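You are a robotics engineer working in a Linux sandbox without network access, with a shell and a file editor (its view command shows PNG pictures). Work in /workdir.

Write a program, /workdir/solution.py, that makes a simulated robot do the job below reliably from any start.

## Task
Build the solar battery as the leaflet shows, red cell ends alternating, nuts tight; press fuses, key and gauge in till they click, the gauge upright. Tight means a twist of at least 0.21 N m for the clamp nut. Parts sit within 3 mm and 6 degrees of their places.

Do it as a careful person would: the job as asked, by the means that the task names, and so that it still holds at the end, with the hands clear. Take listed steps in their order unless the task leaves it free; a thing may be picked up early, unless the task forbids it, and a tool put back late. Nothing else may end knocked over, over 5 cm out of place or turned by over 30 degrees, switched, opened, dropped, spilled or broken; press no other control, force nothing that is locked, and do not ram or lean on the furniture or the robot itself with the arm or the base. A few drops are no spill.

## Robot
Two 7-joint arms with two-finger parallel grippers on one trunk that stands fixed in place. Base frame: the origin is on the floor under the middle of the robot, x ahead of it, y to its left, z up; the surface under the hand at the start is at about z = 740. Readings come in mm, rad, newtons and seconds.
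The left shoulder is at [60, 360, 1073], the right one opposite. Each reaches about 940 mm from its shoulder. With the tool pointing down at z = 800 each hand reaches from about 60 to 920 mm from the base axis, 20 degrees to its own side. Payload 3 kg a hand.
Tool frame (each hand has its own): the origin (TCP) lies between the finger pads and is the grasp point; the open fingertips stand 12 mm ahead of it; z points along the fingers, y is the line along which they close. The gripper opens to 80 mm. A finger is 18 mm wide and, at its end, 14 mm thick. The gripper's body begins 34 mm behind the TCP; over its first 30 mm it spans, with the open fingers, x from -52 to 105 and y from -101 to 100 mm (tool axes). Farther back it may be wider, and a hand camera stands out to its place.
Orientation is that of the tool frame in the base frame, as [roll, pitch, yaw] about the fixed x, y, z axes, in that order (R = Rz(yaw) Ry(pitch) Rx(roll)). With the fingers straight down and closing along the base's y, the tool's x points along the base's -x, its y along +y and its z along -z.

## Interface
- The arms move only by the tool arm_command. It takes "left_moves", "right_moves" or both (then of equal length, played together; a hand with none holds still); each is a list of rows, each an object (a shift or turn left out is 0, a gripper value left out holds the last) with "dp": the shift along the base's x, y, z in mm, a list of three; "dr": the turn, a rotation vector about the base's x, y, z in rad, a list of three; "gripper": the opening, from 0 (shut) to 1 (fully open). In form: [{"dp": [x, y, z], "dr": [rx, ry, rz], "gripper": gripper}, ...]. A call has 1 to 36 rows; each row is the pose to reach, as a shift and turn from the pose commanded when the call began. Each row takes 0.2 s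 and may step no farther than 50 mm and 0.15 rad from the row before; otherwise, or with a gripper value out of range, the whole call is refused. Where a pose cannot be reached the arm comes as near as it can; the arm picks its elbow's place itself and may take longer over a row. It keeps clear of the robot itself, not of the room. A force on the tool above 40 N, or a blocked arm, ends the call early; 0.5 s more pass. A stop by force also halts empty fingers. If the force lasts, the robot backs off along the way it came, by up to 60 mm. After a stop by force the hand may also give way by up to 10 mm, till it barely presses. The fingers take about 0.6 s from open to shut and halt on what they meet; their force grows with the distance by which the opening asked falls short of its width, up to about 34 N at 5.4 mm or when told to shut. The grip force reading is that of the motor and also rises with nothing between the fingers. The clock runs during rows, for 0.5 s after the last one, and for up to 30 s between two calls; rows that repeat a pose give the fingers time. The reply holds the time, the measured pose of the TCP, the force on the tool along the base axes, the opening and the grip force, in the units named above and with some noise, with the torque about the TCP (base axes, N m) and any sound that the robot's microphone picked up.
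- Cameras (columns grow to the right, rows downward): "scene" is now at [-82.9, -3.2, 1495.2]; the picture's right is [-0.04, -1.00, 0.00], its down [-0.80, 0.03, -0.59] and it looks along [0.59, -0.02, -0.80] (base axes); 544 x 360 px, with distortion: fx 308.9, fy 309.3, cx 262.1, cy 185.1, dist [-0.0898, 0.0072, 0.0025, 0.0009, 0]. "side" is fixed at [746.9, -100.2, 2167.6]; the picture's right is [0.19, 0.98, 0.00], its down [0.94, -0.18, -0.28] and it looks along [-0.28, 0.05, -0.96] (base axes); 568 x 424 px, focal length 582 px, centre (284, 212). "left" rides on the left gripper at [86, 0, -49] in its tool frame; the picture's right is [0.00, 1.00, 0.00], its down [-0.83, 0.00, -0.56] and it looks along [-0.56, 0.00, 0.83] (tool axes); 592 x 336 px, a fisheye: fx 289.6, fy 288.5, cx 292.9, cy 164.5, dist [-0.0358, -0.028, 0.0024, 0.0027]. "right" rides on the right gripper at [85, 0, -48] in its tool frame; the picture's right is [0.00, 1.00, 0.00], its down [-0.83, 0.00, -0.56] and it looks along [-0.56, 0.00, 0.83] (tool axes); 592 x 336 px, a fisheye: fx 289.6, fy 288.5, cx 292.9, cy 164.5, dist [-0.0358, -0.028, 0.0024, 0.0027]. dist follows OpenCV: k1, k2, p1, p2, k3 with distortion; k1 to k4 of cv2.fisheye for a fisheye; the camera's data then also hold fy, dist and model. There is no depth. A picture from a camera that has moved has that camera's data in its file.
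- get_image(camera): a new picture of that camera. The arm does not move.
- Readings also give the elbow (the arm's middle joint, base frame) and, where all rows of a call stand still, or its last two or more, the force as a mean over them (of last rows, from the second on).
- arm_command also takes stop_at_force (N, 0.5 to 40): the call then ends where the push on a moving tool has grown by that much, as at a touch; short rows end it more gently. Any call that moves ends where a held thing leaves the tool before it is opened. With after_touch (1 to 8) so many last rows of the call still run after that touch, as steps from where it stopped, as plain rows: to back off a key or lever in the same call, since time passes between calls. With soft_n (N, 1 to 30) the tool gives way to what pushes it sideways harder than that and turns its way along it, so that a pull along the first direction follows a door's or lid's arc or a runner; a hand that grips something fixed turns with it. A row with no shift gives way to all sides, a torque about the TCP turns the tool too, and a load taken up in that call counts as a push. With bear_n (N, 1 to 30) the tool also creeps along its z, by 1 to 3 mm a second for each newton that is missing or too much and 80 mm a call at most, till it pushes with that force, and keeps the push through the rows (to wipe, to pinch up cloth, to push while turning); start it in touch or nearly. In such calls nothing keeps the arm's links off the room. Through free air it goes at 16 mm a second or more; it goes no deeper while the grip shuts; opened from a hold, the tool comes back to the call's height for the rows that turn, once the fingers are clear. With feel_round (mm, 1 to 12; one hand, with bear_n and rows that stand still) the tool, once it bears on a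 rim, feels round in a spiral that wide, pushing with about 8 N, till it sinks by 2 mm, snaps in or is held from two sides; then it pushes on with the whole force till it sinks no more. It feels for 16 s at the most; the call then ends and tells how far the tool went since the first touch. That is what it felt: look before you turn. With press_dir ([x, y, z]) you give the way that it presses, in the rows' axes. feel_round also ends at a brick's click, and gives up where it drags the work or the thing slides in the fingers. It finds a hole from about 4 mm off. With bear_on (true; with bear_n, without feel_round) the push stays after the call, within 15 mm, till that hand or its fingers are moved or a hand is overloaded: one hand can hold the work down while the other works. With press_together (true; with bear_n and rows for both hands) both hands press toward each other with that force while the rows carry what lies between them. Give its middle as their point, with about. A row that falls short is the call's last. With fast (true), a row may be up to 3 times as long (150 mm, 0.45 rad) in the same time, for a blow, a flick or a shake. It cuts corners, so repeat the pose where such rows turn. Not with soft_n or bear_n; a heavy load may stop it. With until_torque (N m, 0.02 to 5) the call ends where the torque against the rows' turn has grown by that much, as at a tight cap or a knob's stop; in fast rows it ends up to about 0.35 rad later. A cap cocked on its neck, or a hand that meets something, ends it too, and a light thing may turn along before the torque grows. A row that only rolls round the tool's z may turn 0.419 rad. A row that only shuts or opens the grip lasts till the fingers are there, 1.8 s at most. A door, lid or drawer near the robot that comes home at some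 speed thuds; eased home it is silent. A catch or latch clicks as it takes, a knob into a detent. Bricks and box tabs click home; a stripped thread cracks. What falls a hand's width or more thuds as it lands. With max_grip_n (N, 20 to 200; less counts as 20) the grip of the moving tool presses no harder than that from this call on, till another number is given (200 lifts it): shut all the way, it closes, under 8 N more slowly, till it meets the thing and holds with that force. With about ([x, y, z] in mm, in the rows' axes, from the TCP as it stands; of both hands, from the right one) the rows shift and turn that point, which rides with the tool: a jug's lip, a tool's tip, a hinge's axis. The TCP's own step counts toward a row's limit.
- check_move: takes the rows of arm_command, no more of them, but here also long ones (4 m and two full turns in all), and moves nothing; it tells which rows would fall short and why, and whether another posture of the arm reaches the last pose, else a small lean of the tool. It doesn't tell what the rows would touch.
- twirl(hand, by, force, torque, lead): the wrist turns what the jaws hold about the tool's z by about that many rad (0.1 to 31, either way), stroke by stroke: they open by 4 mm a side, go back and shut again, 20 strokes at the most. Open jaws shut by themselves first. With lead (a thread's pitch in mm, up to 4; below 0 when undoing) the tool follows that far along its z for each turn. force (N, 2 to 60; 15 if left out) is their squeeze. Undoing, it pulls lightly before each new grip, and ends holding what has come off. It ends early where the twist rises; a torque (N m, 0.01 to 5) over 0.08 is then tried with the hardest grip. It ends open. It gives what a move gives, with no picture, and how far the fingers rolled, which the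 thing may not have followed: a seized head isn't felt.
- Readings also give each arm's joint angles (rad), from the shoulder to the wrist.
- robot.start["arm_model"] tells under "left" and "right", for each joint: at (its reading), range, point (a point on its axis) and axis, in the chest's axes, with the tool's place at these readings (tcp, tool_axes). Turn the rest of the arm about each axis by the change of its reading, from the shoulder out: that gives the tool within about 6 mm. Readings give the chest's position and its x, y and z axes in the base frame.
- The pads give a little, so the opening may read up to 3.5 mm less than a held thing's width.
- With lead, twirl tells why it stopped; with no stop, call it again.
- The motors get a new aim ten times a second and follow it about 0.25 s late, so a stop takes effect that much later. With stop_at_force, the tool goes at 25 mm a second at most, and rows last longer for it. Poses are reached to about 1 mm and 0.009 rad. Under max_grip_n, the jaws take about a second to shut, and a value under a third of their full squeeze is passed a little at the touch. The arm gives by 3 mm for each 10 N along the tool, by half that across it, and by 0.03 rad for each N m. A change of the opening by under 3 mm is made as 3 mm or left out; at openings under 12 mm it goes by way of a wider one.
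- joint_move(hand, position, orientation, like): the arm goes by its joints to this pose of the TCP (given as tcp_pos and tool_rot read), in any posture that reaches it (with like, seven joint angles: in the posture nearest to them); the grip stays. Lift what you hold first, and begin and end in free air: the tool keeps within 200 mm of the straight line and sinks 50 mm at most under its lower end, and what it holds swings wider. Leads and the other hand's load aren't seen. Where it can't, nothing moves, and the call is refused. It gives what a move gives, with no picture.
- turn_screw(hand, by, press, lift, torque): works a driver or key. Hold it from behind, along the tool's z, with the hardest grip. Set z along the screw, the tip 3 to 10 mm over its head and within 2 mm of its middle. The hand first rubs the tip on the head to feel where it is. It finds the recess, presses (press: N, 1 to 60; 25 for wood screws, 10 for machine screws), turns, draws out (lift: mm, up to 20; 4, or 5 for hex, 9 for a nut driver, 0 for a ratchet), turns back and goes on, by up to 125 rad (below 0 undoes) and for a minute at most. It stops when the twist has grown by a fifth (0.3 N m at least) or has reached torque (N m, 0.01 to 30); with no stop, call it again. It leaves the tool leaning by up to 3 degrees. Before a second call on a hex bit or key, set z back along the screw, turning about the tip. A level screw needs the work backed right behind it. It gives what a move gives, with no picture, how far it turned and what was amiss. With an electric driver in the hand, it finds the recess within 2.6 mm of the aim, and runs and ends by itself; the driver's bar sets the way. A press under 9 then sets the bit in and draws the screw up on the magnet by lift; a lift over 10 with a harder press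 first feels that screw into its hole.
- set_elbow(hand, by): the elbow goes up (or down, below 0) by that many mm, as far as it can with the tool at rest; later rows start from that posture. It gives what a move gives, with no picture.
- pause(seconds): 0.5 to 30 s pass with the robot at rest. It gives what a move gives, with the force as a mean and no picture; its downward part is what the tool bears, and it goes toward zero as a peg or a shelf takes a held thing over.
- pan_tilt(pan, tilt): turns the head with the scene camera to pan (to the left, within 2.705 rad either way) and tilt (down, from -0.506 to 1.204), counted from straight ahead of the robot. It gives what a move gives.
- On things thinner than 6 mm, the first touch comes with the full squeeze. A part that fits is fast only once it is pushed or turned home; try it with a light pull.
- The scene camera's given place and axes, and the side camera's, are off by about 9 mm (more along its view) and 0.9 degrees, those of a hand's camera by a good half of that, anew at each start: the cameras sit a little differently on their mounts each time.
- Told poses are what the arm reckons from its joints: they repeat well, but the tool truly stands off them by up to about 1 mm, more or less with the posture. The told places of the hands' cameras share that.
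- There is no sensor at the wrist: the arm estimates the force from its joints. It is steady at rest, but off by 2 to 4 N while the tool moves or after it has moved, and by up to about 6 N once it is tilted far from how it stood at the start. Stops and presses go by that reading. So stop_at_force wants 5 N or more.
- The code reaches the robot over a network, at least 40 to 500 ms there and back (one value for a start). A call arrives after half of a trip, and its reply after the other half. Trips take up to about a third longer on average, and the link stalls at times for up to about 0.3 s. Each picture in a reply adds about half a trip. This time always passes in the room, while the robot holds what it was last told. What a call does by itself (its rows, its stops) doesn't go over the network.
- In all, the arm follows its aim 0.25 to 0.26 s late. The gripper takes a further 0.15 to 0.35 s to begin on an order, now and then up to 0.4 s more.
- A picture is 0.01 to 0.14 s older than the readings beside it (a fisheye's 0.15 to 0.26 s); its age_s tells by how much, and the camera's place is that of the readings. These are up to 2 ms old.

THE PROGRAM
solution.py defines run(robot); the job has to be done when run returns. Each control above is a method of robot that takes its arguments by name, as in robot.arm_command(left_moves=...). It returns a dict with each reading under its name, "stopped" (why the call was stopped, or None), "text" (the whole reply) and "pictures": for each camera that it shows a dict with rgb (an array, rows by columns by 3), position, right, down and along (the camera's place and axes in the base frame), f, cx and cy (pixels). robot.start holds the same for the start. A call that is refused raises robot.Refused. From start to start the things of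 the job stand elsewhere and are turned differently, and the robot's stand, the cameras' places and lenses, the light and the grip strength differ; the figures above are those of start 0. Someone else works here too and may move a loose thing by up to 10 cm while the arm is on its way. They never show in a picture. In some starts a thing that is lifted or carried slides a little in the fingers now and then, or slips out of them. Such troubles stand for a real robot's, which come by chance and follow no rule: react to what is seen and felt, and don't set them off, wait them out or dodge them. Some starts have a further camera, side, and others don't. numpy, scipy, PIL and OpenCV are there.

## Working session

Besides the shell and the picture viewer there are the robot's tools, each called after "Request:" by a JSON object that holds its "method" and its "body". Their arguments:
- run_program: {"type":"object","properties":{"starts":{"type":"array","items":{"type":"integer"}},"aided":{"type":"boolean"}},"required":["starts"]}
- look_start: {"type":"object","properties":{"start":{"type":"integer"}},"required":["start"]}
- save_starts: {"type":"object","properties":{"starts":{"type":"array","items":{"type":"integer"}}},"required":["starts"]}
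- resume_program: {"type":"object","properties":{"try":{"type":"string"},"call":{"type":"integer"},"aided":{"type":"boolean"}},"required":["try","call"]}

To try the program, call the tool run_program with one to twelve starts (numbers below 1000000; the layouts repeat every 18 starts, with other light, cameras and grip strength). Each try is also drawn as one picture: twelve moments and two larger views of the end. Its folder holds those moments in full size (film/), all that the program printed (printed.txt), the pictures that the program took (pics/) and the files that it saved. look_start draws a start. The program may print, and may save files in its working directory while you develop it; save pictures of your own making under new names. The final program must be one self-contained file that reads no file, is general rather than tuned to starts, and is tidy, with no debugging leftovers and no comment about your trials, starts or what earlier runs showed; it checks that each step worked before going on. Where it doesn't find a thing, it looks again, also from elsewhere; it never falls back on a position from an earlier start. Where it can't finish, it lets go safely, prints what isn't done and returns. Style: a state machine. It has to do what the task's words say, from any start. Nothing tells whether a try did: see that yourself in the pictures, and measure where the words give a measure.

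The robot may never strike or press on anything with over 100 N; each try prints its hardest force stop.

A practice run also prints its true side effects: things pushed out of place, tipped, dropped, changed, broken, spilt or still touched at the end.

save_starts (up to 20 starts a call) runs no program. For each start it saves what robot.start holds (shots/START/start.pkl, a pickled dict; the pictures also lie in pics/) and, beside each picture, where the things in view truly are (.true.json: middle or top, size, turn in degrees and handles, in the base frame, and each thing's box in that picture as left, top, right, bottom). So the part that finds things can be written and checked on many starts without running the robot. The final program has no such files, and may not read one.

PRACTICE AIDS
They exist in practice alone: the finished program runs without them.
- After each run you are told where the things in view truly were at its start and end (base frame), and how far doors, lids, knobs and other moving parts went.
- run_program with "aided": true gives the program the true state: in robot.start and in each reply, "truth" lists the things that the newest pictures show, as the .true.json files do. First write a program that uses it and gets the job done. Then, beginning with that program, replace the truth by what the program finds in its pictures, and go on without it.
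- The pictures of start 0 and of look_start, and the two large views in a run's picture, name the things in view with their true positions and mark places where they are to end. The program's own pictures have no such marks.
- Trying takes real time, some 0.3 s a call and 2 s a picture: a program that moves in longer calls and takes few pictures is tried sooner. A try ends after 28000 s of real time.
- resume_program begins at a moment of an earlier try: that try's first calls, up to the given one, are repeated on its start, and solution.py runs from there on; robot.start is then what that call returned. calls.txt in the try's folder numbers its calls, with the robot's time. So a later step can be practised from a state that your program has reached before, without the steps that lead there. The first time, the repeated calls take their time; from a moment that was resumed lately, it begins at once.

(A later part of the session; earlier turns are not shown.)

Request:
{"method": "run_program", "body": {"starts": [78,79,80,81,82,83,84,85,86,87,88,89]}}

```text
start 78: the program ran to its end; ended at 1332 s after 620 calls; force stops 0; side effects: none; picture: runs/024_start78/film.png
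truly, at the start (base frame, mm): battery cell middle [651.0, 71.0, 798.0], turned -156.0 degrees; battery cell middle [437.0, 364.0, 798.0], turned 81.0 degrees; battery cell middle [405.0, 275.0, 798.0], turned 102.0 degrees; battery cell middle [623.0, 389.0, 798.0], turned 168.0 degrees; insulating plate middle [606.0, 290.0, 782.0], turned -112.0 degrees; copper link middle [354.0, -357.0, 749.0], turned 179.0 degrees; insulating plate middle [589.0, 248.0, 782.0], turned -112.0 degrees; copper link middle [523.0, -262.0, 749.0], turned 23.0 degrees; insulating plate middle [572.0, 207.0, 782.0], turned -112.0 degrees; copper link middle [792.0, -249.0, 749.0], turned -177.0 degrees; red terminal middle [580.0, -417.0, 761.0], turned 65.0 degrees; black terminal middle [456.0, -358.0, 761.0], turned -145.0 degrees; pressure plate middle [388.0, 42.0, 746.0], turned -95.0 degrees; clamp nut middle [372.0, -300.0, 748.0], turned 51.0 degrees; clamp nut middle [714.0, -432.0, 748.0], turned -66.0 degrees; red fuse middle [522.0, -355.0, 744.0], turned 69.0 degrees
truly, at the end (base frame, mm): battery cell middle [570.0, 66.0, 806.0], turned -90.0 degrees; battery cell middle [570.0, -22.0, 806.0], turned -90.0 degrees; battery cell middle [569.0, -66.0, 806.0], turned 90.0 degrees; battery cell middle [570.0, 22.0, 806.0], turned 90.0 degrees; insulating plate middle [570.0, -44.0, 785.0], turned 90.0 degrees; copper link middle [555.0, 1.0, 865.0], turned -90.0 degrees; insulating plate middle [569.0, 0.0, 785.0], turned -90.0 degrees; insulating plate middle [570.0, 44.0, 785.0], turned -90.0 degrees; copper link middle [585.0, -44.0, 865.0], turned -90.0 degrees; red terminal middle [556.0, 67.0, 877.0], turned 66.0 degrees; black terminal middle [555.0,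 -66.0, 877.0], turned -145.0 degrees; pressure plate middle [570.0, -1.0, 881.0], turned -90.0 degrees; clamp nut middle [570.0, -110.0, 896.0], turned 27.0 degrees; clamp nut middle [570.0, 110.0, 896.0], turned -96.0 degrees; red fuse middle [490.0, 98.0, 777.0], turned -90.0 degrees; blue fuse middle [490.0, 52.0, 777.0], turned 90.0 degrees
red fuse: in place and clicked
blue fuse: in place and clicked
yellow fuse: in place and clicked
key: in place and clicked
gauge: in place and clicked
insulating plate: in place
insulating plate: in place
insulating plate: in place
cell: in place
cell: in place
cell: in place
cell: in place
link: in place
link: in place
link: in place
red terminal: in place
black terminal: in place
pressure plate: in place
nut: in place and tight
nut: in place and tight
the battery is built

start 79: the program ran to its end; ended at 1000 s after 562 calls; force stops 0; side effects: none; picture: runs/024_start79/film.png
truly, at the start (base frame, mm): battery cell middle [623.0, 106.0, 798.0], turned 167.0 degrees; battery cell middle [298.0, 224.0, 798.0], turned -26.0 degrees; battery cell middle [461.0, 492.0, 798.0], turned -63.0 degrees; battery cell middle [509.0, 204.0, 798.0], turned -51.0 degrees; insulating plate middle [393.0, 286.0, 782.0], turned -85.0 degrees; copper link middle [672.0, -250.0, 749.0], turned 61.0 degrees; insulating plate middle [397.0, 241.0, 782.0], turned -85.0 degrees; copper link middle [447.0, -199.0, 749.0], turned -28.0 degrees; insulating plate middle [402.0, 196.0, 782.0], turned -85.0 degrees; copper link middle [488.0, -266.0, 749.0], turned 59.0 degrees; red terminal middle [626.0, -208.0, 761.0], turned -93.0 degrees; black terminal middle [357.0, -294.0, 761.0], turned 37.0 degrees; pressure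 plate middle [285.0, 35.0, 746.0], turned -90.0 degrees; clamp nut middle [402.0, -351.0, 748.0], turned -158.0 degrees; clamp nut middle [462.0, -408.0, 748.0], turned 114.0 degrees; red fuse middle [307.0, -143.0, 744.0], turned -88.0 degrees
truly, at the end (base frame, mm): battery cell middle [623.0, 106.0, 798.0], turned 167.0 degrees; battery cell middle [298.0, 224.0, 798.0], turned -26.0 degrees; battery cell middle [461.0, 492.0, 798.0], turned -63.0 degrees; battery cell middle [509.0, 204.0, 798.0], turned -51.0 degrees; insulating plate middle [520.0, 44.0, 785.0], turned -91.0 degrees; copper link middle [672.0, -250.0, 749.0], turned 61.0 degrees; insulating plate middle [520.0, 0.0, 785.0], turned 90.0 degrees; copper link middle [447.0, -199.0, 749.0], turned -28.0 degrees; insulating plate middle [420.0, 193.0, 791.0], turned -85.0 degrees; copper link middle [488.0, -266.0, 749.0], turned 59.0 degrees; red terminal middle [626.0, -208.0, 761.0], turned -93.0 degrees; black terminal middle [357.0, -294.0, 761.0], turned 37.0 degrees; pressure plate middle [285.0, 35.0, 746.0], turned -90.0 degrees; clamp nut middle [402.0, -351.0, 748.0], turned -158.0 degrees; clamp nut middle [462.0, -408.0, 748.0], turned 114.0 degrees; red fuse middle [440.0, 98.0, 777.0], turned -90.0 degrees
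red fuse: in place and clicked
blue fuse: in place and clicked
yellow fuse: in place and clicked
key: in place and clicked
gauge: in place and clicked
insulating plate: in place
insulating plate: in place
insulating plate: the left arm was stopped: stopped in row 5 (left hand): the held thing left the tool; the commanded pose is now the measured one
insulating plate: it is nowhere to be seen
insulating plate: it is nowhere to be seen
insulating plate: it is nowhere to be seen
insulating plate: it is nowhere to be seen
insulating plate: it is nowhere to be seen
insulating plate: it is nowhere to be seen
insulating plate: it is nowhere to be seen
not done: insulating plate, cell, cell, cell, cell, link, link, link, red terminal, black terminal, pressure plate, nut, nut

start 80: the program ran to its end; ended at 3839 s after 1848 calls; force stops 0; side effects: none; picture: runs/024_start80/film.png
truly, at the start (base frame, mm): battery cell middle [679.0, 59.0, 798.0], turned -175.0 degrees; battery cell middle [552.0, 315.0, 798.0], turned 86.0 degrees; battery cell middle [326.0, 391.0, 798.0], turned 67.0 degrees; battery cell middle [638.0, 536.0, 798.0], turned -97.0 degrees; insulating plate middle [416.0, 481.0, 782.0], turned -80.0 degrees; copper link middle [431.0, -67.0, 749.0], turned -107.0 degrees; insulating plate middle [424.0, 437.0, 782.0], turned -80.0 degrees; copper link middle [759.0, -161.0, 749.0], turned 126.0 degrees; insulating plate middle [432.0, 393.0, 782.0], turned -80.0 degrees; copper link middle [388.0, -284.0, 749.0], turned -132.0 degrees; red terminal middle [386.0, -30.0, 761.0], turned 26.0 degrees; black terminal middle [402.0, -212.0, 761.0], turned -10.0 degrees; pressure plate middle [345.0, 186.0, 746.0], turned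 -93.0 degrees; clamp nut middle [336.0, -33.0, 748.0], turned -94.0 degrees; clamp nut middle [434.0, -359.0, 748.0], turned 120.0 degrees; red fuse middle [449.0, -289.0, 744.0], turned -96.0 degrees
truly, at the end (base frame, mm): battery cell middle [564.0, 174.0, 806.0], turned 89.0 degrees; battery cell middle [563.0, 129.0, 806.0], turned -91.0 degrees; battery cell middle [562.0, 85.0, 806.0], turned 89.0 degrees; battery cell middle [565.0, 217.0, 806.0], turned -91.0 degrees; insulating plate middle [569.0, 195.0, 797.0], turned -91.0 degrees; copper link middle [579.0, 195.0, 865.0], turned -92.0 degrees; insulating plate middle [563.0, 152.0, 785.0], turned 89.0 degrees; copper link middle [578.0, 106.0, 865.0], turned 89.0 degrees; insulating plate middle [562.0, 108.0, 785.0], turned 89.0 degrees; copper link middle [549.0, 152.0, 865.0], turned -91.0 degrees; red terminal middle [550.0, 218.0, 877.0], turned 26.0 degrees; black terminal middle [548.0, 85.0, 877.0], turned 15.0 degrees; pressure plate middle [565.0, 151.0, 881.0], turned -91.0 degrees; clamp nut middle [566.0, 261.0, 896.0], turned -119.0 degrees; clamp nut middle [561.0, 41.0, 896.0], turned 93.0 degrees; red fuse middle [485.0, 251.0, 777.0], turned -91.0 degrees
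red fuse: the red fuse is not where it was
red fuse: in place and clicked
blue fuse: in place and clicked
yellow fuse: it does not sit in its place
yellow fuse: it does not sit in its place
yellow fuse: it does not sit in its place
yellow fuse: it does not sit in its place
yellow fuse: the yellow fuse is not where it was
yellow fuse: it does not sit in its place
yellow fuse: it does not go in
yellow fuse: in place and clicked
key: the fingers did not close on the key
key: in place and clicked
gauge: in place and clicked
insulating plate: in place
insulating plate: the insulating plate is not where it was
insulating plate: the insulating plate is not where it was
insulating plate: it is nowhere to be seen
insulating plate: the insulating plate is not where it was
insulating plate: the insulating plate is not where it was
insulating plate: in place
insulating plate: it does not sit in its place
insulating plate: it does not go in
insulating plate: it does not go in
insulating plate: it does not sit in its place
insulating plate: the insulating plate is not where it was
insulating plate: the fingers did not close on the insulating plate
insulating plate: it does not go in
insulating plate: in place
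cell: the cell is not where it was
cell: the cell is not where it was
cell: the cell is not where it was
cell: the cell is not where it was
cell: it does not sit in its place
cell: the cell is not where it was
cell: in place
cell: in place
cell: in place
cell: the cell is not where it was
cell: it does not go in
cell: in place
link: in place
link: in place
link: in place
red terminal: the red terminal is not where it was
red terminal: the red terminal is not where it was
red terminal: the red terminal is not where it was
red terminal: the red terminal is not where it was
red terminal: the red terminal is not where it was
red terminal: the red terminal is not where it was
red terminal: in place
black terminal: the black terminal is not where it was
black terminal: the black terminal is not where it was
black terminal: in place
pressure plate: in place
nut: in place and tight
nut: in place and tight
the battery is built

start 81: the program ran to its end; ended at 1567 s after 730 calls; force stops 0; side effects: none; picture: runs/024_start81/film.png
truly, at the start (base frame, mm): battery cell middle [608.0, -76.0, 798.0], turned 9.0 degrees; battery cell middle [336.0, 361.0, 798.0], turned -165.0 degrees; battery cell middle [599.0, 82.0, 798.0], turned -7.0 degrees; battery cell middle [525.0, 212.0, 798.0], turned 170.0 degrees; insulating plate middle [421.0, 342.0, 782.0], turned -84.0 degrees; copper link middle [441.0, -490.0, 749.0], turned -52.0 degrees; insulating plate middle [426.0, 297.0, 782.0], turned -84.0 degrees; copper link middle [426.0, -257.0, 749.0], turned 11.0 degrees; insulating plate middle [431.0, 252.0, 782.0], turned -84.0 degrees; copper link middle [716.0, -266.0, 749.0], turned -172.0 degrees; red terminal middle [356.0, -163.0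, 761.0], turned 130.0 degrees; black terminal middle [537.0, -435.0, 761.0], turned -102.0 degrees; pressure plate middle [336.0, 40.0, 746.0], turned 98.0 degrees; clamp nut middle [302.0, -412.0, 748.0], turned -148.0 degrees; clamp nut middle [409.0, -313.0, 748.0], turned -134.0 degrees; red fuse middle [289.0, -194.0, 744.0], turned 144.0 degrees
truly, at the end (base frame, mm): battery cell middle [520.0, 22.0, 806.0], turned 89.0 degrees; battery cell middle [519.0, -67.0, 806.0], turned 90.0 degrees; battery cell middle [520.0, -22.0, 806.0], turned -90.0 degrees; battery cell middle [520.0, 66.0, 806.0], turned -90.0 degrees; insulating plate middle [520.0, -44.0, 785.0], turned 90.0 degrees; copper link middle [536.0, 43.0, 865.0], turned 89.0 degrees; insulating plate middle [520.0, 44.0, 785.0], turned -90.0 degrees; copper link middle [505.0, 1.0, 865.0], turned 89.0 degrees; insulating plate middle [520.0, 0.0, 785.0], turned 90.0 degrees; copper link middle [535.0, -44.0, 865.0], turned -90.0 degrees; red terminal middle [506.0, 66.0, 877.0], turned 130.0 degrees; black terminal middle [505.0, -67.0, 877.0], turned -102.0 degrees; pressure plate middle [520.0, -1.0, 881.0], turned -90.0 degrees; clamp nut middle [519.0, -110.0, 896.0], turned 179.0 degrees; clamp nut middle [520.0, 110.0, 896.0], turned 5.0 degrees; red fuse middle [440.0, 98.0, 777.0], turned -91.0 degrees
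red fuse: in place and clicked
blue fuse: in place and clicked
yellow fuse: in place and clicked
key: in place and clicked
gauge: in place and clicked
insulating plate: in place
insulating plate: in place
insulating plate: in place
cell: in place
cell: in place
cell: in place
cell: in place
link: in place
link: in place
link: in place
red terminal: in place
black terminal: in place
pressure plate: in place
nut: the right arm was stopped: stopped in row 6 (right hand): the held thing left the tool; the commanded pose is now the measured one
nut: in place and tight
nut: in place and tight
the battery is built

start 82: the program ran to its end; ended at 1492 s after 680 calls; force stops 0; side effects: none; picture: runs/024_start82/film.png
truly, at the start (base frame, mm): battery cell middle [650.0, 549.0, 798.0], turned -26.0 degrees; battery cell middle [665.0, 361.0, 798.0], turned 132.0 degrees; battery cell middle [723.0, 464.0, 798.0], turned 150.0 degrees; battery cell middle [839.0, 475.0, 798.0], turned -43.0 degrees; insulating plate middle [492.0, 500.0, 782.0], turned -78.0 degrees; copper link middle [508.0, -69.0, 749.0], turned -6.0 degrees; insulating plate middle [502.0, 456.0, 782.0], turned -78.0 degrees; copper link middle [386.0, 15.0, 749.0], turned -117.0 degrees; insulating plate middle [511.0, 412.0, 782.0], turned -78.0 degrees; copper link middle [440.0, -292.0, 749.0], turned 159.0 degrees; red terminal middle [488.0, -174.0, 761.0], turned 116.0 degrees; black terminal middle [740.0, 137.0, 761.0], turned 134.0 degrees; pressure plate middle [401.0, 238.0, 746.0], turned 97.0 degrees; clamp nut middle [581.0, -302.0, 748.0], turned 87.0 degrees; clamp nut middle [835.0, -170.0, 748.0], turned 85.0 degrees; red fuse middle [459.0,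 -17.0, 744.0], turned 45.0 degrees
truly, at the end (base frame, mm): battery cell middle [619.0, 128.0, 806.0], turned -90.0 degrees; battery cell middle [619.0, 84.0, 806.0], turned 90.0 degrees; battery cell middle [619.0, 172.0, 806.0], turned 90.0 degrees; battery cell middle [620.0, 216.0, 806.0], turned -90.0 degrees; insulating plate middle [620.0, 106.0, 785.0], turned -90.0 degrees; copper link middle [605.0, 149.0, 865.0], turned -90.0 degrees; insulating plate middle [620.0, 194.0, 785.0], turned 90.0 degrees; copper link middle [634.0, 194.0, 865.0], turned -90.0 degrees; insulating plate middle [619.0, 150.0, 785.0], turned -90.0 degrees; copper link middle [635.0, 106.0, 865.0], turned 90.0 degrees; red terminal middle [605.0, 215.0, 877.0], turned 116.0 degrees; black terminal middle [604.0, 84.0, 877.0], turned 134.0 degrees; pressure plate middle [620.0, 150.0, 881.0], turned -90.0 degrees; clamp nut middle [620.0, 40.0, 896.0], turned 62.0 degrees; clamp nut middle [620.0, 260.0, 896.0], turned 58.0 degrees; red fuse middle [540.0, 248.0, 777.0], turned -89.0 degrees
red fuse: the red fuse is not where it was
red fuse: in place and clicked
blue fuse: in place and clicked
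yellow fuse: in place and clicked
key: in place and clicked
gauge: in place and clicked
insulating plate: in place
insulating plate: in place
insulating plate: in place
cell: the left arm was stopped: stopped in row 7 (left hand): the held thing left the tool; the commanded pose is now the measured one
cell: in place
cell: in place
cell: in place
cell: in place
link: in place
link: in place
link: in place
red terminal: in place
black terminal: in place
pressure plate: in place
nut: in place and tight
nut: in place and tight
the battery is built

start 83: the program ran to its end; ended at 1891 s after 710 calls; force stops 0; side effects: none; picture: runs/024_start83/film.png
truly, at the start (base frame, mm): battery cell middle [627.0, 479.0, 798.0], turned -175.0 degrees; battery cell middle [369.0, 360.0, 798.0], turned 148.0 degrees; battery cell middle [445.0, 627.0, 798.0], turned 154.0 degrees; battery cell middle [614.0, 328.0, 798.0], turned 85.0 degrees; insulating plate middle [463.0, 523.0, 782.0], turned -90.0 degrees; copper link middle [337.0, -48.0, 749.0], turned 18.0 degrees; insulating plate middle [463.0, 478.0, 782.0], turned -90.0 degrees; copper link middle [452.0, -186.0, 749.0], turned -44.0 degrees; insulating plate middle [463.0, 433.0, 782.0], turned -90.0 degrees; copper link middle [269.0, -251.0, 749.0], turned -90.0 degrees; red terminal middle [434.0, -26.0, 761.0], turned -93.0 degrees; black terminal middle [424.0, -121.0, 761.0], turned -151.0 degrees; pressure plate middle [342.0, 128.0, 746.0], turned 92.0 degrees; clamp nut middle [509.0, -292.0, 748.0], turned -163.0 degrees; clamp nut middle [572.0, -281.0, 748.0], turned -43.0 degrees; red fuse middle [342.0, -124.0, 744.0], turned 176.0 degrees
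truly, at the end (base frame, mm): battery cell middle [519.0, 128.0, 806.0], turned -91.0 degrees; battery cell middle [519.0, 83.0, 806.0], turned 90.0 degrees; battery cell middle [519.0, 172.0, 806.0], turned 89.0 degrees; battery cell middle [520.0, 216.0, 806.0], turned -90.0 degrees; insulating plate middle [519.0, 193.0, 785.0], turned -90.0 degrees; copper link middle [535.0, 195.0, 865.0], turned 90.0 degrees; insulating plate middle [519.0, 150.0, 785.0], turned 90.0 degrees; copper link middle [505.0, 149.0, 865.0], turned -90.0 degrees; insulating plate middle [518.0, 106.0, 785.0], turned -90.0 degrees; copper link middle [535.0, 106.0, 865.0], turned -90.0 degrees; red terminal middle [506.0, 216.0, 877.0], turned -94.0 degrees; black terminal middle [505.0, 83.0, 877.0], turned -152.0 degrees; pressure plate middle [519.0, 150.0, 881.0], turned -90.0 degrees; clamp nut middle [520.0, 260.0, 896.0], turned 171.0 degrees; clamp nut middle [518.0, 40.0, 896.0], turned -105.0 degrees; red fuse middle [440.0, 248.0, 777.0], turned -91.0 degrees
red fuse: in place and clicked
blue fuse: in place and clicked
yellow fuse: in place and clicked
key: the right arm was stopped: stopped in row 15 (right hand): the held thing left the tool; the commanded pose is now the measured one
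key: in place and clicked
gauge: in place and clicked
insulating plate: in place
insulating plate: the insulating plate is not where it was
insulating plate: in place
insulating plate: in place
cell: in place
cell: in place
cell: in place
cell: in place
link: in place
link: in place
link: in place
red terminal: in place
black terminal: in place
pressure plate: in place
nut: the nut is not where it was
nut: in place and tight
nut: in place and tight
the battery is built

start 84: the program ran to its end; ended at 1474 s after 641 calls; force stops 0; side effects: none; picture: runs/024_start84/film.png
truly, at the start (base frame, mm): battery cell middle [634.0, 369.0, 798.0], turned -160.0 degrees; battery cell middle [376.0, 146.0, 798.0], turned 0.0 degrees; battery cell middle [609.0, 156.0, 798.0], turned 7.0 degrees; battery cell middle [614.0, 239.0, 798.0], turned 59.0 degrees; insulating plate middle [467.0, 228.0, 782.0], turned -61.0 degrees; copper link middle [461.0, -295.0, 749.0], turned -97.0 degrees; insulating plate middle [488.0, 189.0, 782.0], turned -61.0 degrees; copper link middle [755.0, -41.0, 749.0], turned 78.0 degrees; insulating plate middle [510.0, 149.0, 782.0], turned -61.0 degrees; copper link middle [531.0, -228.0, 749.0], turned 29.0 degrees; red terminal middle [530.0, -276.0, 761.0], turned -95.0 degrees; black terminal middle [509.0, -508.0, 761.0], turned -67.0 degrees; pressure plate middle [415.0, -89.0, 746.0], turned 83.0 degrees; clamp nut middle [615.0, -461.0, 748.0], turned 99.0 degrees; clamp nut middle [426.0, -439.0, 748.0], turned 164.0 degrees; red fuse middle [518.0, -344.0, 744.0], turned -113.0 degrees
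truly, at the end (base frame, mm): battery cell middle [619.0, -72.0, 806.0], turned -91.0 degrees; battery cell middle [619.0, -29.0, 806.0], turned 90.0 degrees; battery cell middle [619.0, -116.0, 806.0], turned 90.0 degrees; battery cell middle [620.0, 16.0, 806.0], turned -90.0 degrees; insulating plate middle [619.0, -95.0, 785.0], turned -90.0 degrees; copper link middle [605.0, -50.0, 865.0], turned -90.0 degrees; insulating plate middle [619.0, -7.0, 785.0], turned -90.0 degrees; copper link middle [635.0, -96.0, 865.0], turned 90.0 degrees; insulating plate middle [620.0, -51.0, 785.0], turned -91.0 degrees; copper link middle [636.0, -7.0, 865.0], turned 89.0 degrees; red terminal middle [606.0, 16.0, 877.0], turned -97.0 degrees; black terminal middle [605.0, -116.0, 877.0], turned -67.0 degrees; pressure plate middle [620.0, -51.0, 881.0], turned -90.0 degrees; clamp nut middle [620.0, 59.0, 896.0], turned 68.0 degrees; clamp nut middle [619.0, -161.0, 896.0], turned 135.0 degrees; red fuse middle [540.0, 47.0, 777.0], turned -90.0 degrees
red fuse: in place and clicked
blue fuse: in place and clicked
yellow fuse: in place and clicked
key: the gauge is not where it was
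key: in place and clicked
gauge: in place and clicked
insulating plate: in place
insulating plate: in place
insulating plate: in place
cell: in place
cell: in place
cell: in place
cell: in place
link: in place
link: in place
link: in place
red terminal: in place
black terminal: in place
pressure plate: in place
nut: in place and tight
nut: in place and tight
the battery is built

start 85: the program ran to its end; ended at 1580 s after 701 calls; force stops 0; side effects: none; picture: runs/024_start85/film.png
truly, at the start (base frame, mm): battery cell middle [560.0, 222.0, 798.0], turned 113.0 degrees; battery cell middle [376.0, 405.0, 798.0], turned 155.0 degrees; battery cell middle [501.0, 355.0, 798.0], turned 25.0 degrees; battery cell middle [643.0, 363.0, 798.0], turned 105.0 degrees; insulating plate middle [347.0, 311.0, 782.0], turned -66.0 degrees; copper link middle [328.0, -323.0, 749.0], turned -110.0 degrees; insulating plate middle [365.0, 270.0, 782.0], turned -66.0 degrees; copper link middle [267.0, -163.0, 749.0], turned 90.0 degrees; insulating plate middle [384.0, 229.0, 782.0], turned -66.0 degrees; copper link middle [357.0, -234.0, 749.0], turned 62.0 degrees; red terminal middle [695.0, -294.0, 761.0], turned -21.0 degrees; black terminal middle [489.0, -287.0, 761.0], turned 34.0 degrees; pressure plate middle [314.0, 17.0, 746.0], turned -81.0 degrees; clamp nut middle [759.0, -190.0, 748.0], turned -68.0 degrees; clamp nut middle [342.0, -400.0, 748.0], turned 93.0 degrees; red fuse middle [477.0, -186.0, 744.0], turned 90.0 degrees
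truly, at the end (base frame, mm): battery cell middle [520.0, 22.0, 806.0], turned 90.0 degrees; battery cell middle [520.0, -66.0, 806.0], turned 90.0 degrees; battery cell middle [520.0, 66.0, 806.0], turned -90.0 degrees; battery cell middle [520.0, -22.0, 806.0], turned -90.0 degrees; insulating plate middle [520.0, -44.0, 785.0], turned -90.0 degrees; copper link middle [535.0, -43.0, 865.0], turned -90.0 degrees; insulating plate middle [520.0, 0.0, 785.0], turned -90.0 degrees; copper link middle [536.0, 44.0, 865.0], turned 90.0 degrees; insulating plate middle [520.0, 44.0, 785.0], turned -90.0 degrees; copper link middle [506.0, 1.0, 865.0], turned 90.0 degrees; red terminal middle [505.0, 66.0, 877.0], turned -21.0 degrees; black terminal middle [505.0, -67.0, 877.0], turned 34.0 degrees; pressure plate middle [520.0, 0.0, 881.0], turned -90.0 degrees; clamp nut middle [520.0, -110.0, 896.0], turned -95.0 degrees; clamp nut middle [520.0, 110.0, 896.0], turned 65.0 degrees; red fuse middle [440.0, 97.0, 777.0], turned -90.0 degrees
red fuse: the red fuse is not where it was
red fuse: in place and clicked
blue fuse: in place and clicked
yellow fuse: in place and clicked
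key: in place and clicked
gauge: in place and clicked
insulating plate: in place
insulating plate: in place
insulating plate: the insulating plate is not where it was
insulating plate: the insulating plate is not where it was
insulating plate: in place
cell: in place
cell: in place
cell: in place
cell: in place
link: in place
link: in place
link: in place
red terminal: in place
black terminal: in place
pressure plate: in place
nut: in place and tight
nut: in place and tight
the battery is built

start 86: the program ran to its end; ended at 1391 s after 664 calls; force stops 0; side effects: none; picture: runs/024_start86/film.png
truly, at the start (base frame, mm): battery cell middle [721.0, 144.0, 798.0], turned -21.0 degrees; battery cell middle [676.0, 328.0, 798.0], turned 146.0 degrees; battery cell middle [751.0, 418.0, 798.0], turned -63.0 degrees; battery cell middle [495.0, 467.0, 798.0], turned 59.0 degrees; insulating plate middle [495.0, 369.0, 782.0], turned -75.0 degrees; copper link middle [572.0, -187.0, 749.0], turned -149.0 degrees; insulating plate middle [507.0, 325.0, 782.0], turned -75.0 degrees; copper link middle [707.0, -317.0, 749.0], turned -26.0 degrees; insulating plate middle [519.0, 282.0, 782.0], turned -75.0 degrees; copper link middle [541.0, -98.0, 749.0], turned 113.0 degrees; red terminal middle [367.0, 98.0, 761.0], turned -91.0 degrees; black terminal middle [379.0, -325.0, 761.0], turned 152.0 degrees; pressure plate middle [427.0, 66.0, 746.0], turned -90.0 degrees; clamp nut middle [567.0, -251.0, 748.0], turned 23.0 degrees; clamp nut middle [470.0, -127.0, 748.0], turned 149.0 degrees; red fuse middle [517.0, -327.0, 744.0], turned 175.0 degrees
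truly, at the end (base frame, mm): battery cell middle [620.0, 34.0, 806.0], turned 90.0 degrees; battery cell middle [620.0, 123.0, 806.0], turned 90.0 degrees; battery cell middle [620.0, 79.0, 806.0], turned -90.0 degrees; battery cell middle [620.0, 166.0, 806.0], turned -90.0 degrees; insulating plate middle [619.0, 56.0, 785.0], turned -90.0 degrees; copper link middle [606.0, 100.0, 865.0], turned -90.0 degrees; insulating plate middle [620.0, 144.0, 785.0], turned 90.0 degrees; copper link middle [636.0, 56.0, 865.0], turned 90.0 degrees; insulating plate middle [620.0, 100.0, 785.0], turned -90.0 degrees; copper link middle [636.0, 144.0, 865.0], turned 90.0 degrees; red terminal middle [606.0, 166.0, 877.0], turned -91.0 degrees; black terminal middle [606.0, 34.0, 877.0], turned -31.0 degrees; pressure plate middle [621.0, 100.0, 881.0], turned -90.0 degrees; clamp nut middle [620.0, -10.0, 896.0], turned -10.0 degrees; clamp nut middle [620.0, 210.0, 896.0], turned 103.0 degrees; red fuse middle [540.0, 198.0, 777.0], turned 90.0 degrees
red fuse: in place and clicked
blue fuse: in place and clicked
yellow fuse: in place and clicked
key: in place and clicked
gauge: the gauge is not where it was
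gauge: in place and clicked
insulating plate: in place
insulating plate: in place
insulating plate: in place
cell: in place
cell: in place
cell: in place
cell: in place
link: in place
link: in place
link: in place
red terminal: in place
black terminal: in place
pressure plate: in place
nut: in place and tight
nut: in place and tight
the battery is built

start 87: the program ran to its end; ended at 1625 s after 642 calls; force stops 0; side effects: none; picture: runs/024_start87/film.png
truly, at the start (base frame, mm): battery cell middle [461.0, 344.0, 798.0], turned 41.0 degrees; battery cell middle [413.0, 424.0, 798.0], turned 171.0 degrees; battery cell middle [650.0, 230.0, 798.0], turned -85.0 degrees; battery cell middle [573.0, 309.0, 798.0], turned -166.0 degrees; insulating plate middle [460.0, 215.0, 782.0], turned -84.0 degrees; copper link middle [308.0, -16.0, 749.0], turned -174.0 degrees; insulating plate middle [465.0, 171.0, 782.0], turned -84.0 degrees; copper link middle [609.0, -84.0, 749.0], turned 51.0 degrees; insulating plate middle [470.0, 126.0, 782.0], turned -84.0 degrees; copper link middle [677.0, -479.0, 749.0], turned 4.0 degrees; red terminal middle [279.0, -96.0, 761.0], turned -47.0 degrees; black terminal middle [335.0, -243.0, 761.0], turned 141.0 degrees; pressure plate middle [294.0, 180.0, 746.0], turned -80.0 degrees; clamp nut middle [334.0, -469.0, 748.0], turned 127.0 degrees; clamp nut middle [631.0, -212.0, 748.0], turned -143.0 degrees; red fuse middle [411.0, -264.0, 744.0], turned 47.0 degrees
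truly, at the end (base frame, mm): battery cell middle [519.0, -116.0, 806.0], turned 90.0 degrees; battery cell middle [520.0, -27.0, 806.0], turned 90.0 degrees; battery cell middle [519.0, -71.0, 806.0], turned -90.0 degrees; battery cell middle [520.0, 17.0, 806.0], turned -90.0 degrees; insulating plate middle [519.0, -50.0, 785.0], turned -90.0 degrees; copper link middle [536.0, -5.0, 865.0], turned -91.0 degrees; insulating plate middle [520.0, -6.0, 785.0], turned -90.0 degrees; copper link middle [535.0, -94.0, 865.0], turned 90.0 degrees; insulating plate middle [520.0, -94.0, 785.0], turned -90.0 degrees; copper link middle [505.0, -49.0, 865.0], turned 90.0 degrees; red terminal middle [506.0, 16.0, 877.0], turned -47.0 degrees; black terminal middle [505.0, -116.0, 877.0], turned -159.0 degrees; pressure plate middle [520.0, -51.0, 881.0], turned -90.0 degrees; clamp nut middle [519.0, -160.0, 896.0], turned 92.0 degrees; clamp nut middle [520.0, 60.0, 896.0], turned -178.0 degrees; red fuse middle [440.0, 48.0, 777.0], turned -90.0 degrees
red fuse: in place and clicked
blue fuse: in place and clicked
yellow fuse: in place and clicked
key: in place and clicked
gauge: in place and clicked
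insulating plate: in place
insulating plate: in place
insulating plate: in place
cell: in place
cell: in place
cell: in place
cell: in place
link: in place
link: in place
link: in place
red terminal: in place
black terminal: in place
pressure plate: in place
nut: in place and tight
nut: the right arm was stopped: out of reach
nut: the right arm was stopped: out of reach
nut: in place and tight
the battery is built

start 88: the program ran to its end; ended at 1403 s after 621 calls; force stops 0; side effects: none; picture: runs/024_start88/film.png
truly, at the start (base frame, mm): battery cell middle [856.0, 448.0, 798.0], turned 18.0 degrees; battery cell middle [661.0, 461.0, 798.0], turned 147.0 degrees; battery cell middle [674.0, 237.0, 798.0], turned -100.0 degrees; battery cell middle [690.0, 313.0, 798.0], turned 166.0 degrees; insulating plate middle [566.0, 349.0, 782.0], turned -94.0 degrees; copper link middle [510.0, -416.0, 749.0], turned 25.0 degrees; insulating plate middle [562.0, 304.0, 782.0], turned -94.0 degrees; copper link middle [587.0, -319.0, 749.0], turned 142.0 degrees; insulating plate middle [559.0, 259.0, 782.0], turned -94.0 degrees; copper link middle [495.0, -220.0, 749.0], turned 64.0 degrees; red terminal middle [760.0, -145.0, 761.0], turned 36.0 degrees; black terminal middle [635.0, -146.0, 761.0], turned -51.0 degrees; pressure plate middle [463.0, 317.0, 746.0], turned -85.0 degrees; clamp nut middle [684.0, -407.0, 748.0], turned 31.0 degrees; clamp nut middle [507.0, -344.0, 748.0], turned -51.0 degrees; red fuse middle [763.0, -20.0, 744.0], turned -48.0 degrees
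truly, at the end (base frame, mm): battery cell middle [670.0, -16.0, 806.0], turned 90.0 degrees; battery cell middle [670.0, 72.0, 806.0], turned 90.0 degrees; battery cell middle [669.0, 117.0, 806.0], turned -90.0 degrees; battery cell middle [670.0, 29.0, 806.0], turned -90.0 degrees; insulating plate middle [670.0, 50.0, 785.0], turned -90.0 degrees; copper link middle [686.0, 7.0, 865.0], turned 90.0 degrees; insulating plate middle [669.0, 94.0, 785.0], turned -90.0 degrees; copper link middle [685.0, 94.0, 865.0], turned -90.0 degrees; insulating plate middle [670.0, 6.0, 785.0], turned -90.0 degrees; copper link middle [655.0, 50.0, 865.0], turned 90.0 degrees; red terminal middle [655.0, 116.0, 877.0], turned 35.0 degrees; black terminal middle [655.0, -16.0, 877.0], turned -51.0 degrees; pressure plate middle [670.0, 50.0, 881.0], turned -90.0 degrees; clamp nut middle [670.0, 160.0, 896.0], turned 7.0 degrees; clamp nut middle [670.0, -60.0, 896.0], turned -77.0 degrees; red fuse middle [590.0, 149.0, 777.0], turned -90.0 degrees
red fuse: in place and clicked
blue fuse: in place and clicked
yellow fuse: in place and clicked
key: in place and clicked
gauge: in place and clicked
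insulating plate: in place
insulating plate: in place
insulating plate: in place
cell: in place
cell: in place
cell: in place
cell: in place
link: in place
link: in place
link: in place
red terminal: in place
black terminal: in place
pressure plate: in place
nut: the nut is not where it was
nut: in place and tight
nut: in place and tight
the battery is built

start 89: the program ran to its end; ended at 1443 s after 649 calls; force stops 0; side effects: none; picture: runs/024_start89/film.png
truly, at the start (base frame, mm): battery cell middle [566.0, 475.0, 798.0], turned 120.0 degrees; battery cell middle [501.0, 214.0, 798.0], turned 93.0 degrees; battery cell middle [655.0, 265.0, 798.0], turned -125.0 degrees; battery cell middle [529.0, 406.0, 798.0], turned -172.0 degrees; insulating plate middle [358.0, 291.0, 782.0], turned -68.0 degrees; copper link middle [324.0, -292.0, 749.0], turned 98.0 degrees; insulating plate middle [375.0, 249.0, 782.0], turned -68.0 degrees; copper link middle [623.0, 51.0, 749.0], turned -131.0 degrees; insulating plate middle [393.0, 207.0, 782.0], turned -68.0 degrees; copper link middle [632.0, -211.0, 749.0], turned 98.0 degrees; red terminal middle [281.0, -158.0, 761.0], turned -139.0 degrees; black terminal middle [409.0, -364.0, 761.0], turned -15.0 degrees; pressure plate middle [305.0, 8.0, 746.0], turned -84.0 degrees; clamp nut middle [450.0, -448.0, 748.0], turned -8.0 degrees; clamp nut middle [627.0, -338.0, 748.0], turned 158.0 degrees; red fuse middle [318.0, -393.0, 744.0], turned -119.0 degrees
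truly, at the end (base frame, mm): battery cell middle [520.0, -21.0, 806.0], turned -90.0 degrees; battery cell middle [520.0, -66.0, 806.0], turned 90.0 degrees; battery cell middle [520.0, 67.0, 806.0], turned -90.0 degrees; battery cell middle [519.0, 22.0, 806.0], turned 90.0 degrees; insulating plate middle [520.0, 0.0, 785.0], turned -90.0 degrees; copper link middle [505.0, 0.0, 865.0], turned 90.0 degrees; insulating plate middle [520.0, 44.0, 785.0], turned -90.0 degrees; copper link middle [535.0, 44.0, 865.0], turned -90.0 degrees; insulating plate middle [520.0, -44.0, 785.0], turned -90.0 degrees; copper link middle [536.0, -43.0, 865.0], turned 90.0 degrees; red terminal middle [505.0, 66.0, 877.0], turned -79.0 degrees; black terminal middle [505.0, -65.0, 877.0], turned -15.0 degrees; pressure plate middle [521.0, -1.0, 881.0], turned -90.0 degrees; clamp nut middle [520.0, -110.0, 896.0], turned -38.0 degrees; clamp nut middle [520.0, 110.0, 896.0], turned 127.0 degrees; red fuse middle [440.0, 97.0, 777.0], turned 90.0 degrees
red fuse: in place and clicked
blue fuse: in place and clicked
yellow fuse: it does not go in
yellow fuse: in place and clicked
key: in place and clicked
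gauge: in place and clicked
insulating plate: in place
insulating plate: in place
insulating plate: in place
cell: in place
cell: in place
cell: in place
cell: in place
link: in place
link: in place
link: in place
red terminal: in place
black terminal: in place
pressure plate: in place
nut: in place and tight
nut: in place and tight
the battery is built
```

```bash
cd /workdir; md5sum solution.py; ls runs | grep 024; ls runs/024_start80 | head; ls runs/024_start80/pics | wc -l; ls runs/024_start80/pics | head -8; cat verify.sh; cat verify.py | head -60; cat fix.sh tr.sh; df -h . | tail -1
```

```text
7aaf00ba7a1c3cd02b1e59eb31d5dd19  solution.py
024_start78
024_start79
024_start80
024_start81
024_start82
024_start83
024_start84
024_start85
024_start86
024_start87
024_start88
024_start89
calls.txt
film
film.png
pics
printed.txt
solution.py
1340
000_left.json
000_left.png
000_right.json
000_right.png
000_scene.json
000_scene.png
000_side.json
000_side.png
#!/bin/bash
export OMP_NUM_THREADS=1 OPENBLAS_NUM_THREADS=1; cd /workdir
ls runs | grep "^$1" | xargs -P2 -n3 python3 verify.py 2>&1 | sort
python3 - <<F
import cv2,glob,numpy as np
a=[cv2.imread(f) for f in sorted(glob.glob('tmp/v_$1*.png'))]; a+=[0*a[0]]*(len(a)%2)
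cv2.imwrite('tmp/a.png',np.vstack([np.hstack(a[k:k+2]) for k in range(0,len(a),2)]))
F
"""verify.py RUN...: from a try's saved pictures alone: where the five deck parts sit in the last views, and the dial's turn. Rows go to tmp/v_<run>.png"""
from dev import *
import dev,json
dev.note=lambda *a:None
CAM=pose(CAMERA_PLACE,np.array([[0,1,0],[-math.cos(CAMERA_PITCH),0,-math.sin(CAMERA_PITCH)],CAMERA_AXIS]).T)
def rect(v,T,xs,ys,z):
    P=np.stack([*np.meshgrid(xs,ys,indexing='ij'),np.full((len(xs),len(ys)),z)],-1)
    return np.clip(v.sample(v.project(apply(T,P))),0,255).astype(np.uint8).copy()
for d in sorted(sum((glob.glob(f'runs/{a}') for a in sys.argv[1:]),[])):
    L={'left':Lens(),'right':Lens()}; V=[]
    for f in sorted((f for f in glob.glob(d+'/pics/*t.json')),key=lambda f:int(os.path.basename(f).split('_')[0])):
        n,cam=os.path.basename(f)[:-5].split('_')
        if cam in L and int(n):
            p=json.load(open(f)); p['rgb']=np.ascontiguousarray(cv2.imread(f[:-5]+'.png')[...,::-1])
            tool=View(p,L[cam]).told@inv(CAM); v=View(p,L[cam],[(tool,80 if len(V)<20 else 50)]); v.n,v.cam=int(n),cam; V.append(v)
    first=next(k for k,v in enumerate(V) if v.cam=='left')
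    own={'right':V[:first],'left':[v for v in V[first:first+10] if v.cam=='left']}
    T=[calibrate_on_case(L[c],own[c][-7:]) for c in own][0]; T[2,3]=TABLE_Z; T=fit(CASE,T,own['right']+own['left'],STANDING,reaches=(3,2,1.5))
    steps=leaflet_steps(); built=lambda T:[Thing(s.shape,T@s.place) for s in steps]
    late=V[-14:]; T=fit(CASE,T,late,Leeway((4,4,0.5),(0.002,0.002,0.03)),built(T)); case=Thing(CASE,T); th=built(T); txt=''
    for k in range(5):
        t=th[k]; o=[case]+[x for x in th if x is not t]
        c=[(judged(t.shape,t.T,[v],o).quality,v) for v in V[len(V)*2//5:] if length(v.eye-t.middle)<330 and v.sees(apply(t.T,t.shape.high*Z)[None],o)[0]]
        vs=[v for q,v in c if q>0.5][-6:] or [v for q,v in sorted(c,key=lambda x:-x[0])[:3]]
        F=fit(t.shape,t.T,vs,Leeway((3,3,3),(0.05,0.05,0.08)),o); e=pose_error(t.shape,F,t.T)
        txt+=f' {t.shape.name.split()[0]} {length(e[:3]):.1f}mm {np.degrees(length(e[3:5] if k==4 else e[3:])):.0f}d q{judged(t.shape,F,vs,o).quality:.2f}'
    g=th[4]; o=[case]+th[:4]
    ring=apply(g.T,19*GAUGE.solids[0].ring(19,5)+26.5*Z)
    c=[v for v in V[20:] if length(v.eye-g.middle)<240 and v.inside(v.project(ring),4).all() and (v.eye-g.middle)[2]>90 and judged(GAUGE,fit(GAUGE,g.T,[v],NEAR,o),[v],o).quality>0.7 and length(pose_error(GAUGE,fit(GAUGE,g.T,[v],NEAR,o),g.T)[:3])<4]
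    v=max(c[-4:],key=lambda v:(v.eye-g.middle)[2]/length(v.eye-g.middle)**2); F=fit(GAUGE,g.T,[v],NEAR,o); F=F@pose(axes=rot(Z*(heading(T)-heading(F))))
    turn=np.degrees(wrap(heading(dial_upward(F,[v],o))-heading(T))); u=np.linspace(20,-20,130); dial=rect(v,F,u,u,26.5)
    cv2.line(dial,(65,0),(65,14),(255,0,255),1); cv2.line(dial,(65,116),(65,130),(255,0,255),1)
    pts=np.array([t.middle for t in th[:5]])+10*Z; s=[v for v in V[len(V)*2//5:] if v.sees(pts,[case]+th[5:]).all() and v.inside(v.project(pts),25).all()]
    w=max(s[-12:],key=lambda v:min((v.eye-p)[2]/length(v.eye-p)**2 for p in pts)) if s else v
    deck=rect(w,T,np.linspace(-45,-115,130),np.linspace(130,-130,480),DECK+10)
    cv2.putText(deck,f'{d[5:]} call {w.n}',(2,12),0,0.42,(255,255,0),1); cv2.putText(dial,f'{turn:.0f}',(2,12),0,0.42,(255,255,0),1)
    cv2.imwrite(f'tmp/v_{d[5:]}.png',np.hstack([deck,dial])[...,::-1]); print(d[5:],txt,f'dial {turn:.0f}d',flush=True)
#!/bin/bash
# fix.sh RUN: put the dev log where the tools read it
for d in runs/$1*; do [ -f $d/log.txt ] && cp $d/log.txt $d/printed.txt; done
#!/bin/bash
# tr.sh RUN [before] [after]: context of each trouble
for d in runs/$1*; do echo "=== $d"; grep -v "^\.\.\.\." $d/printed.txt | awk '!(s==$0){print} {s=$0}' | grep -E -B${2:-4} -A${3:-2} "^[a-z ]+: |Traceback|MISSING" | cut -c1-${4:-175} | head -${5:-40}; done
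/dev/vda        252G  6.8G   75G   9% /
```

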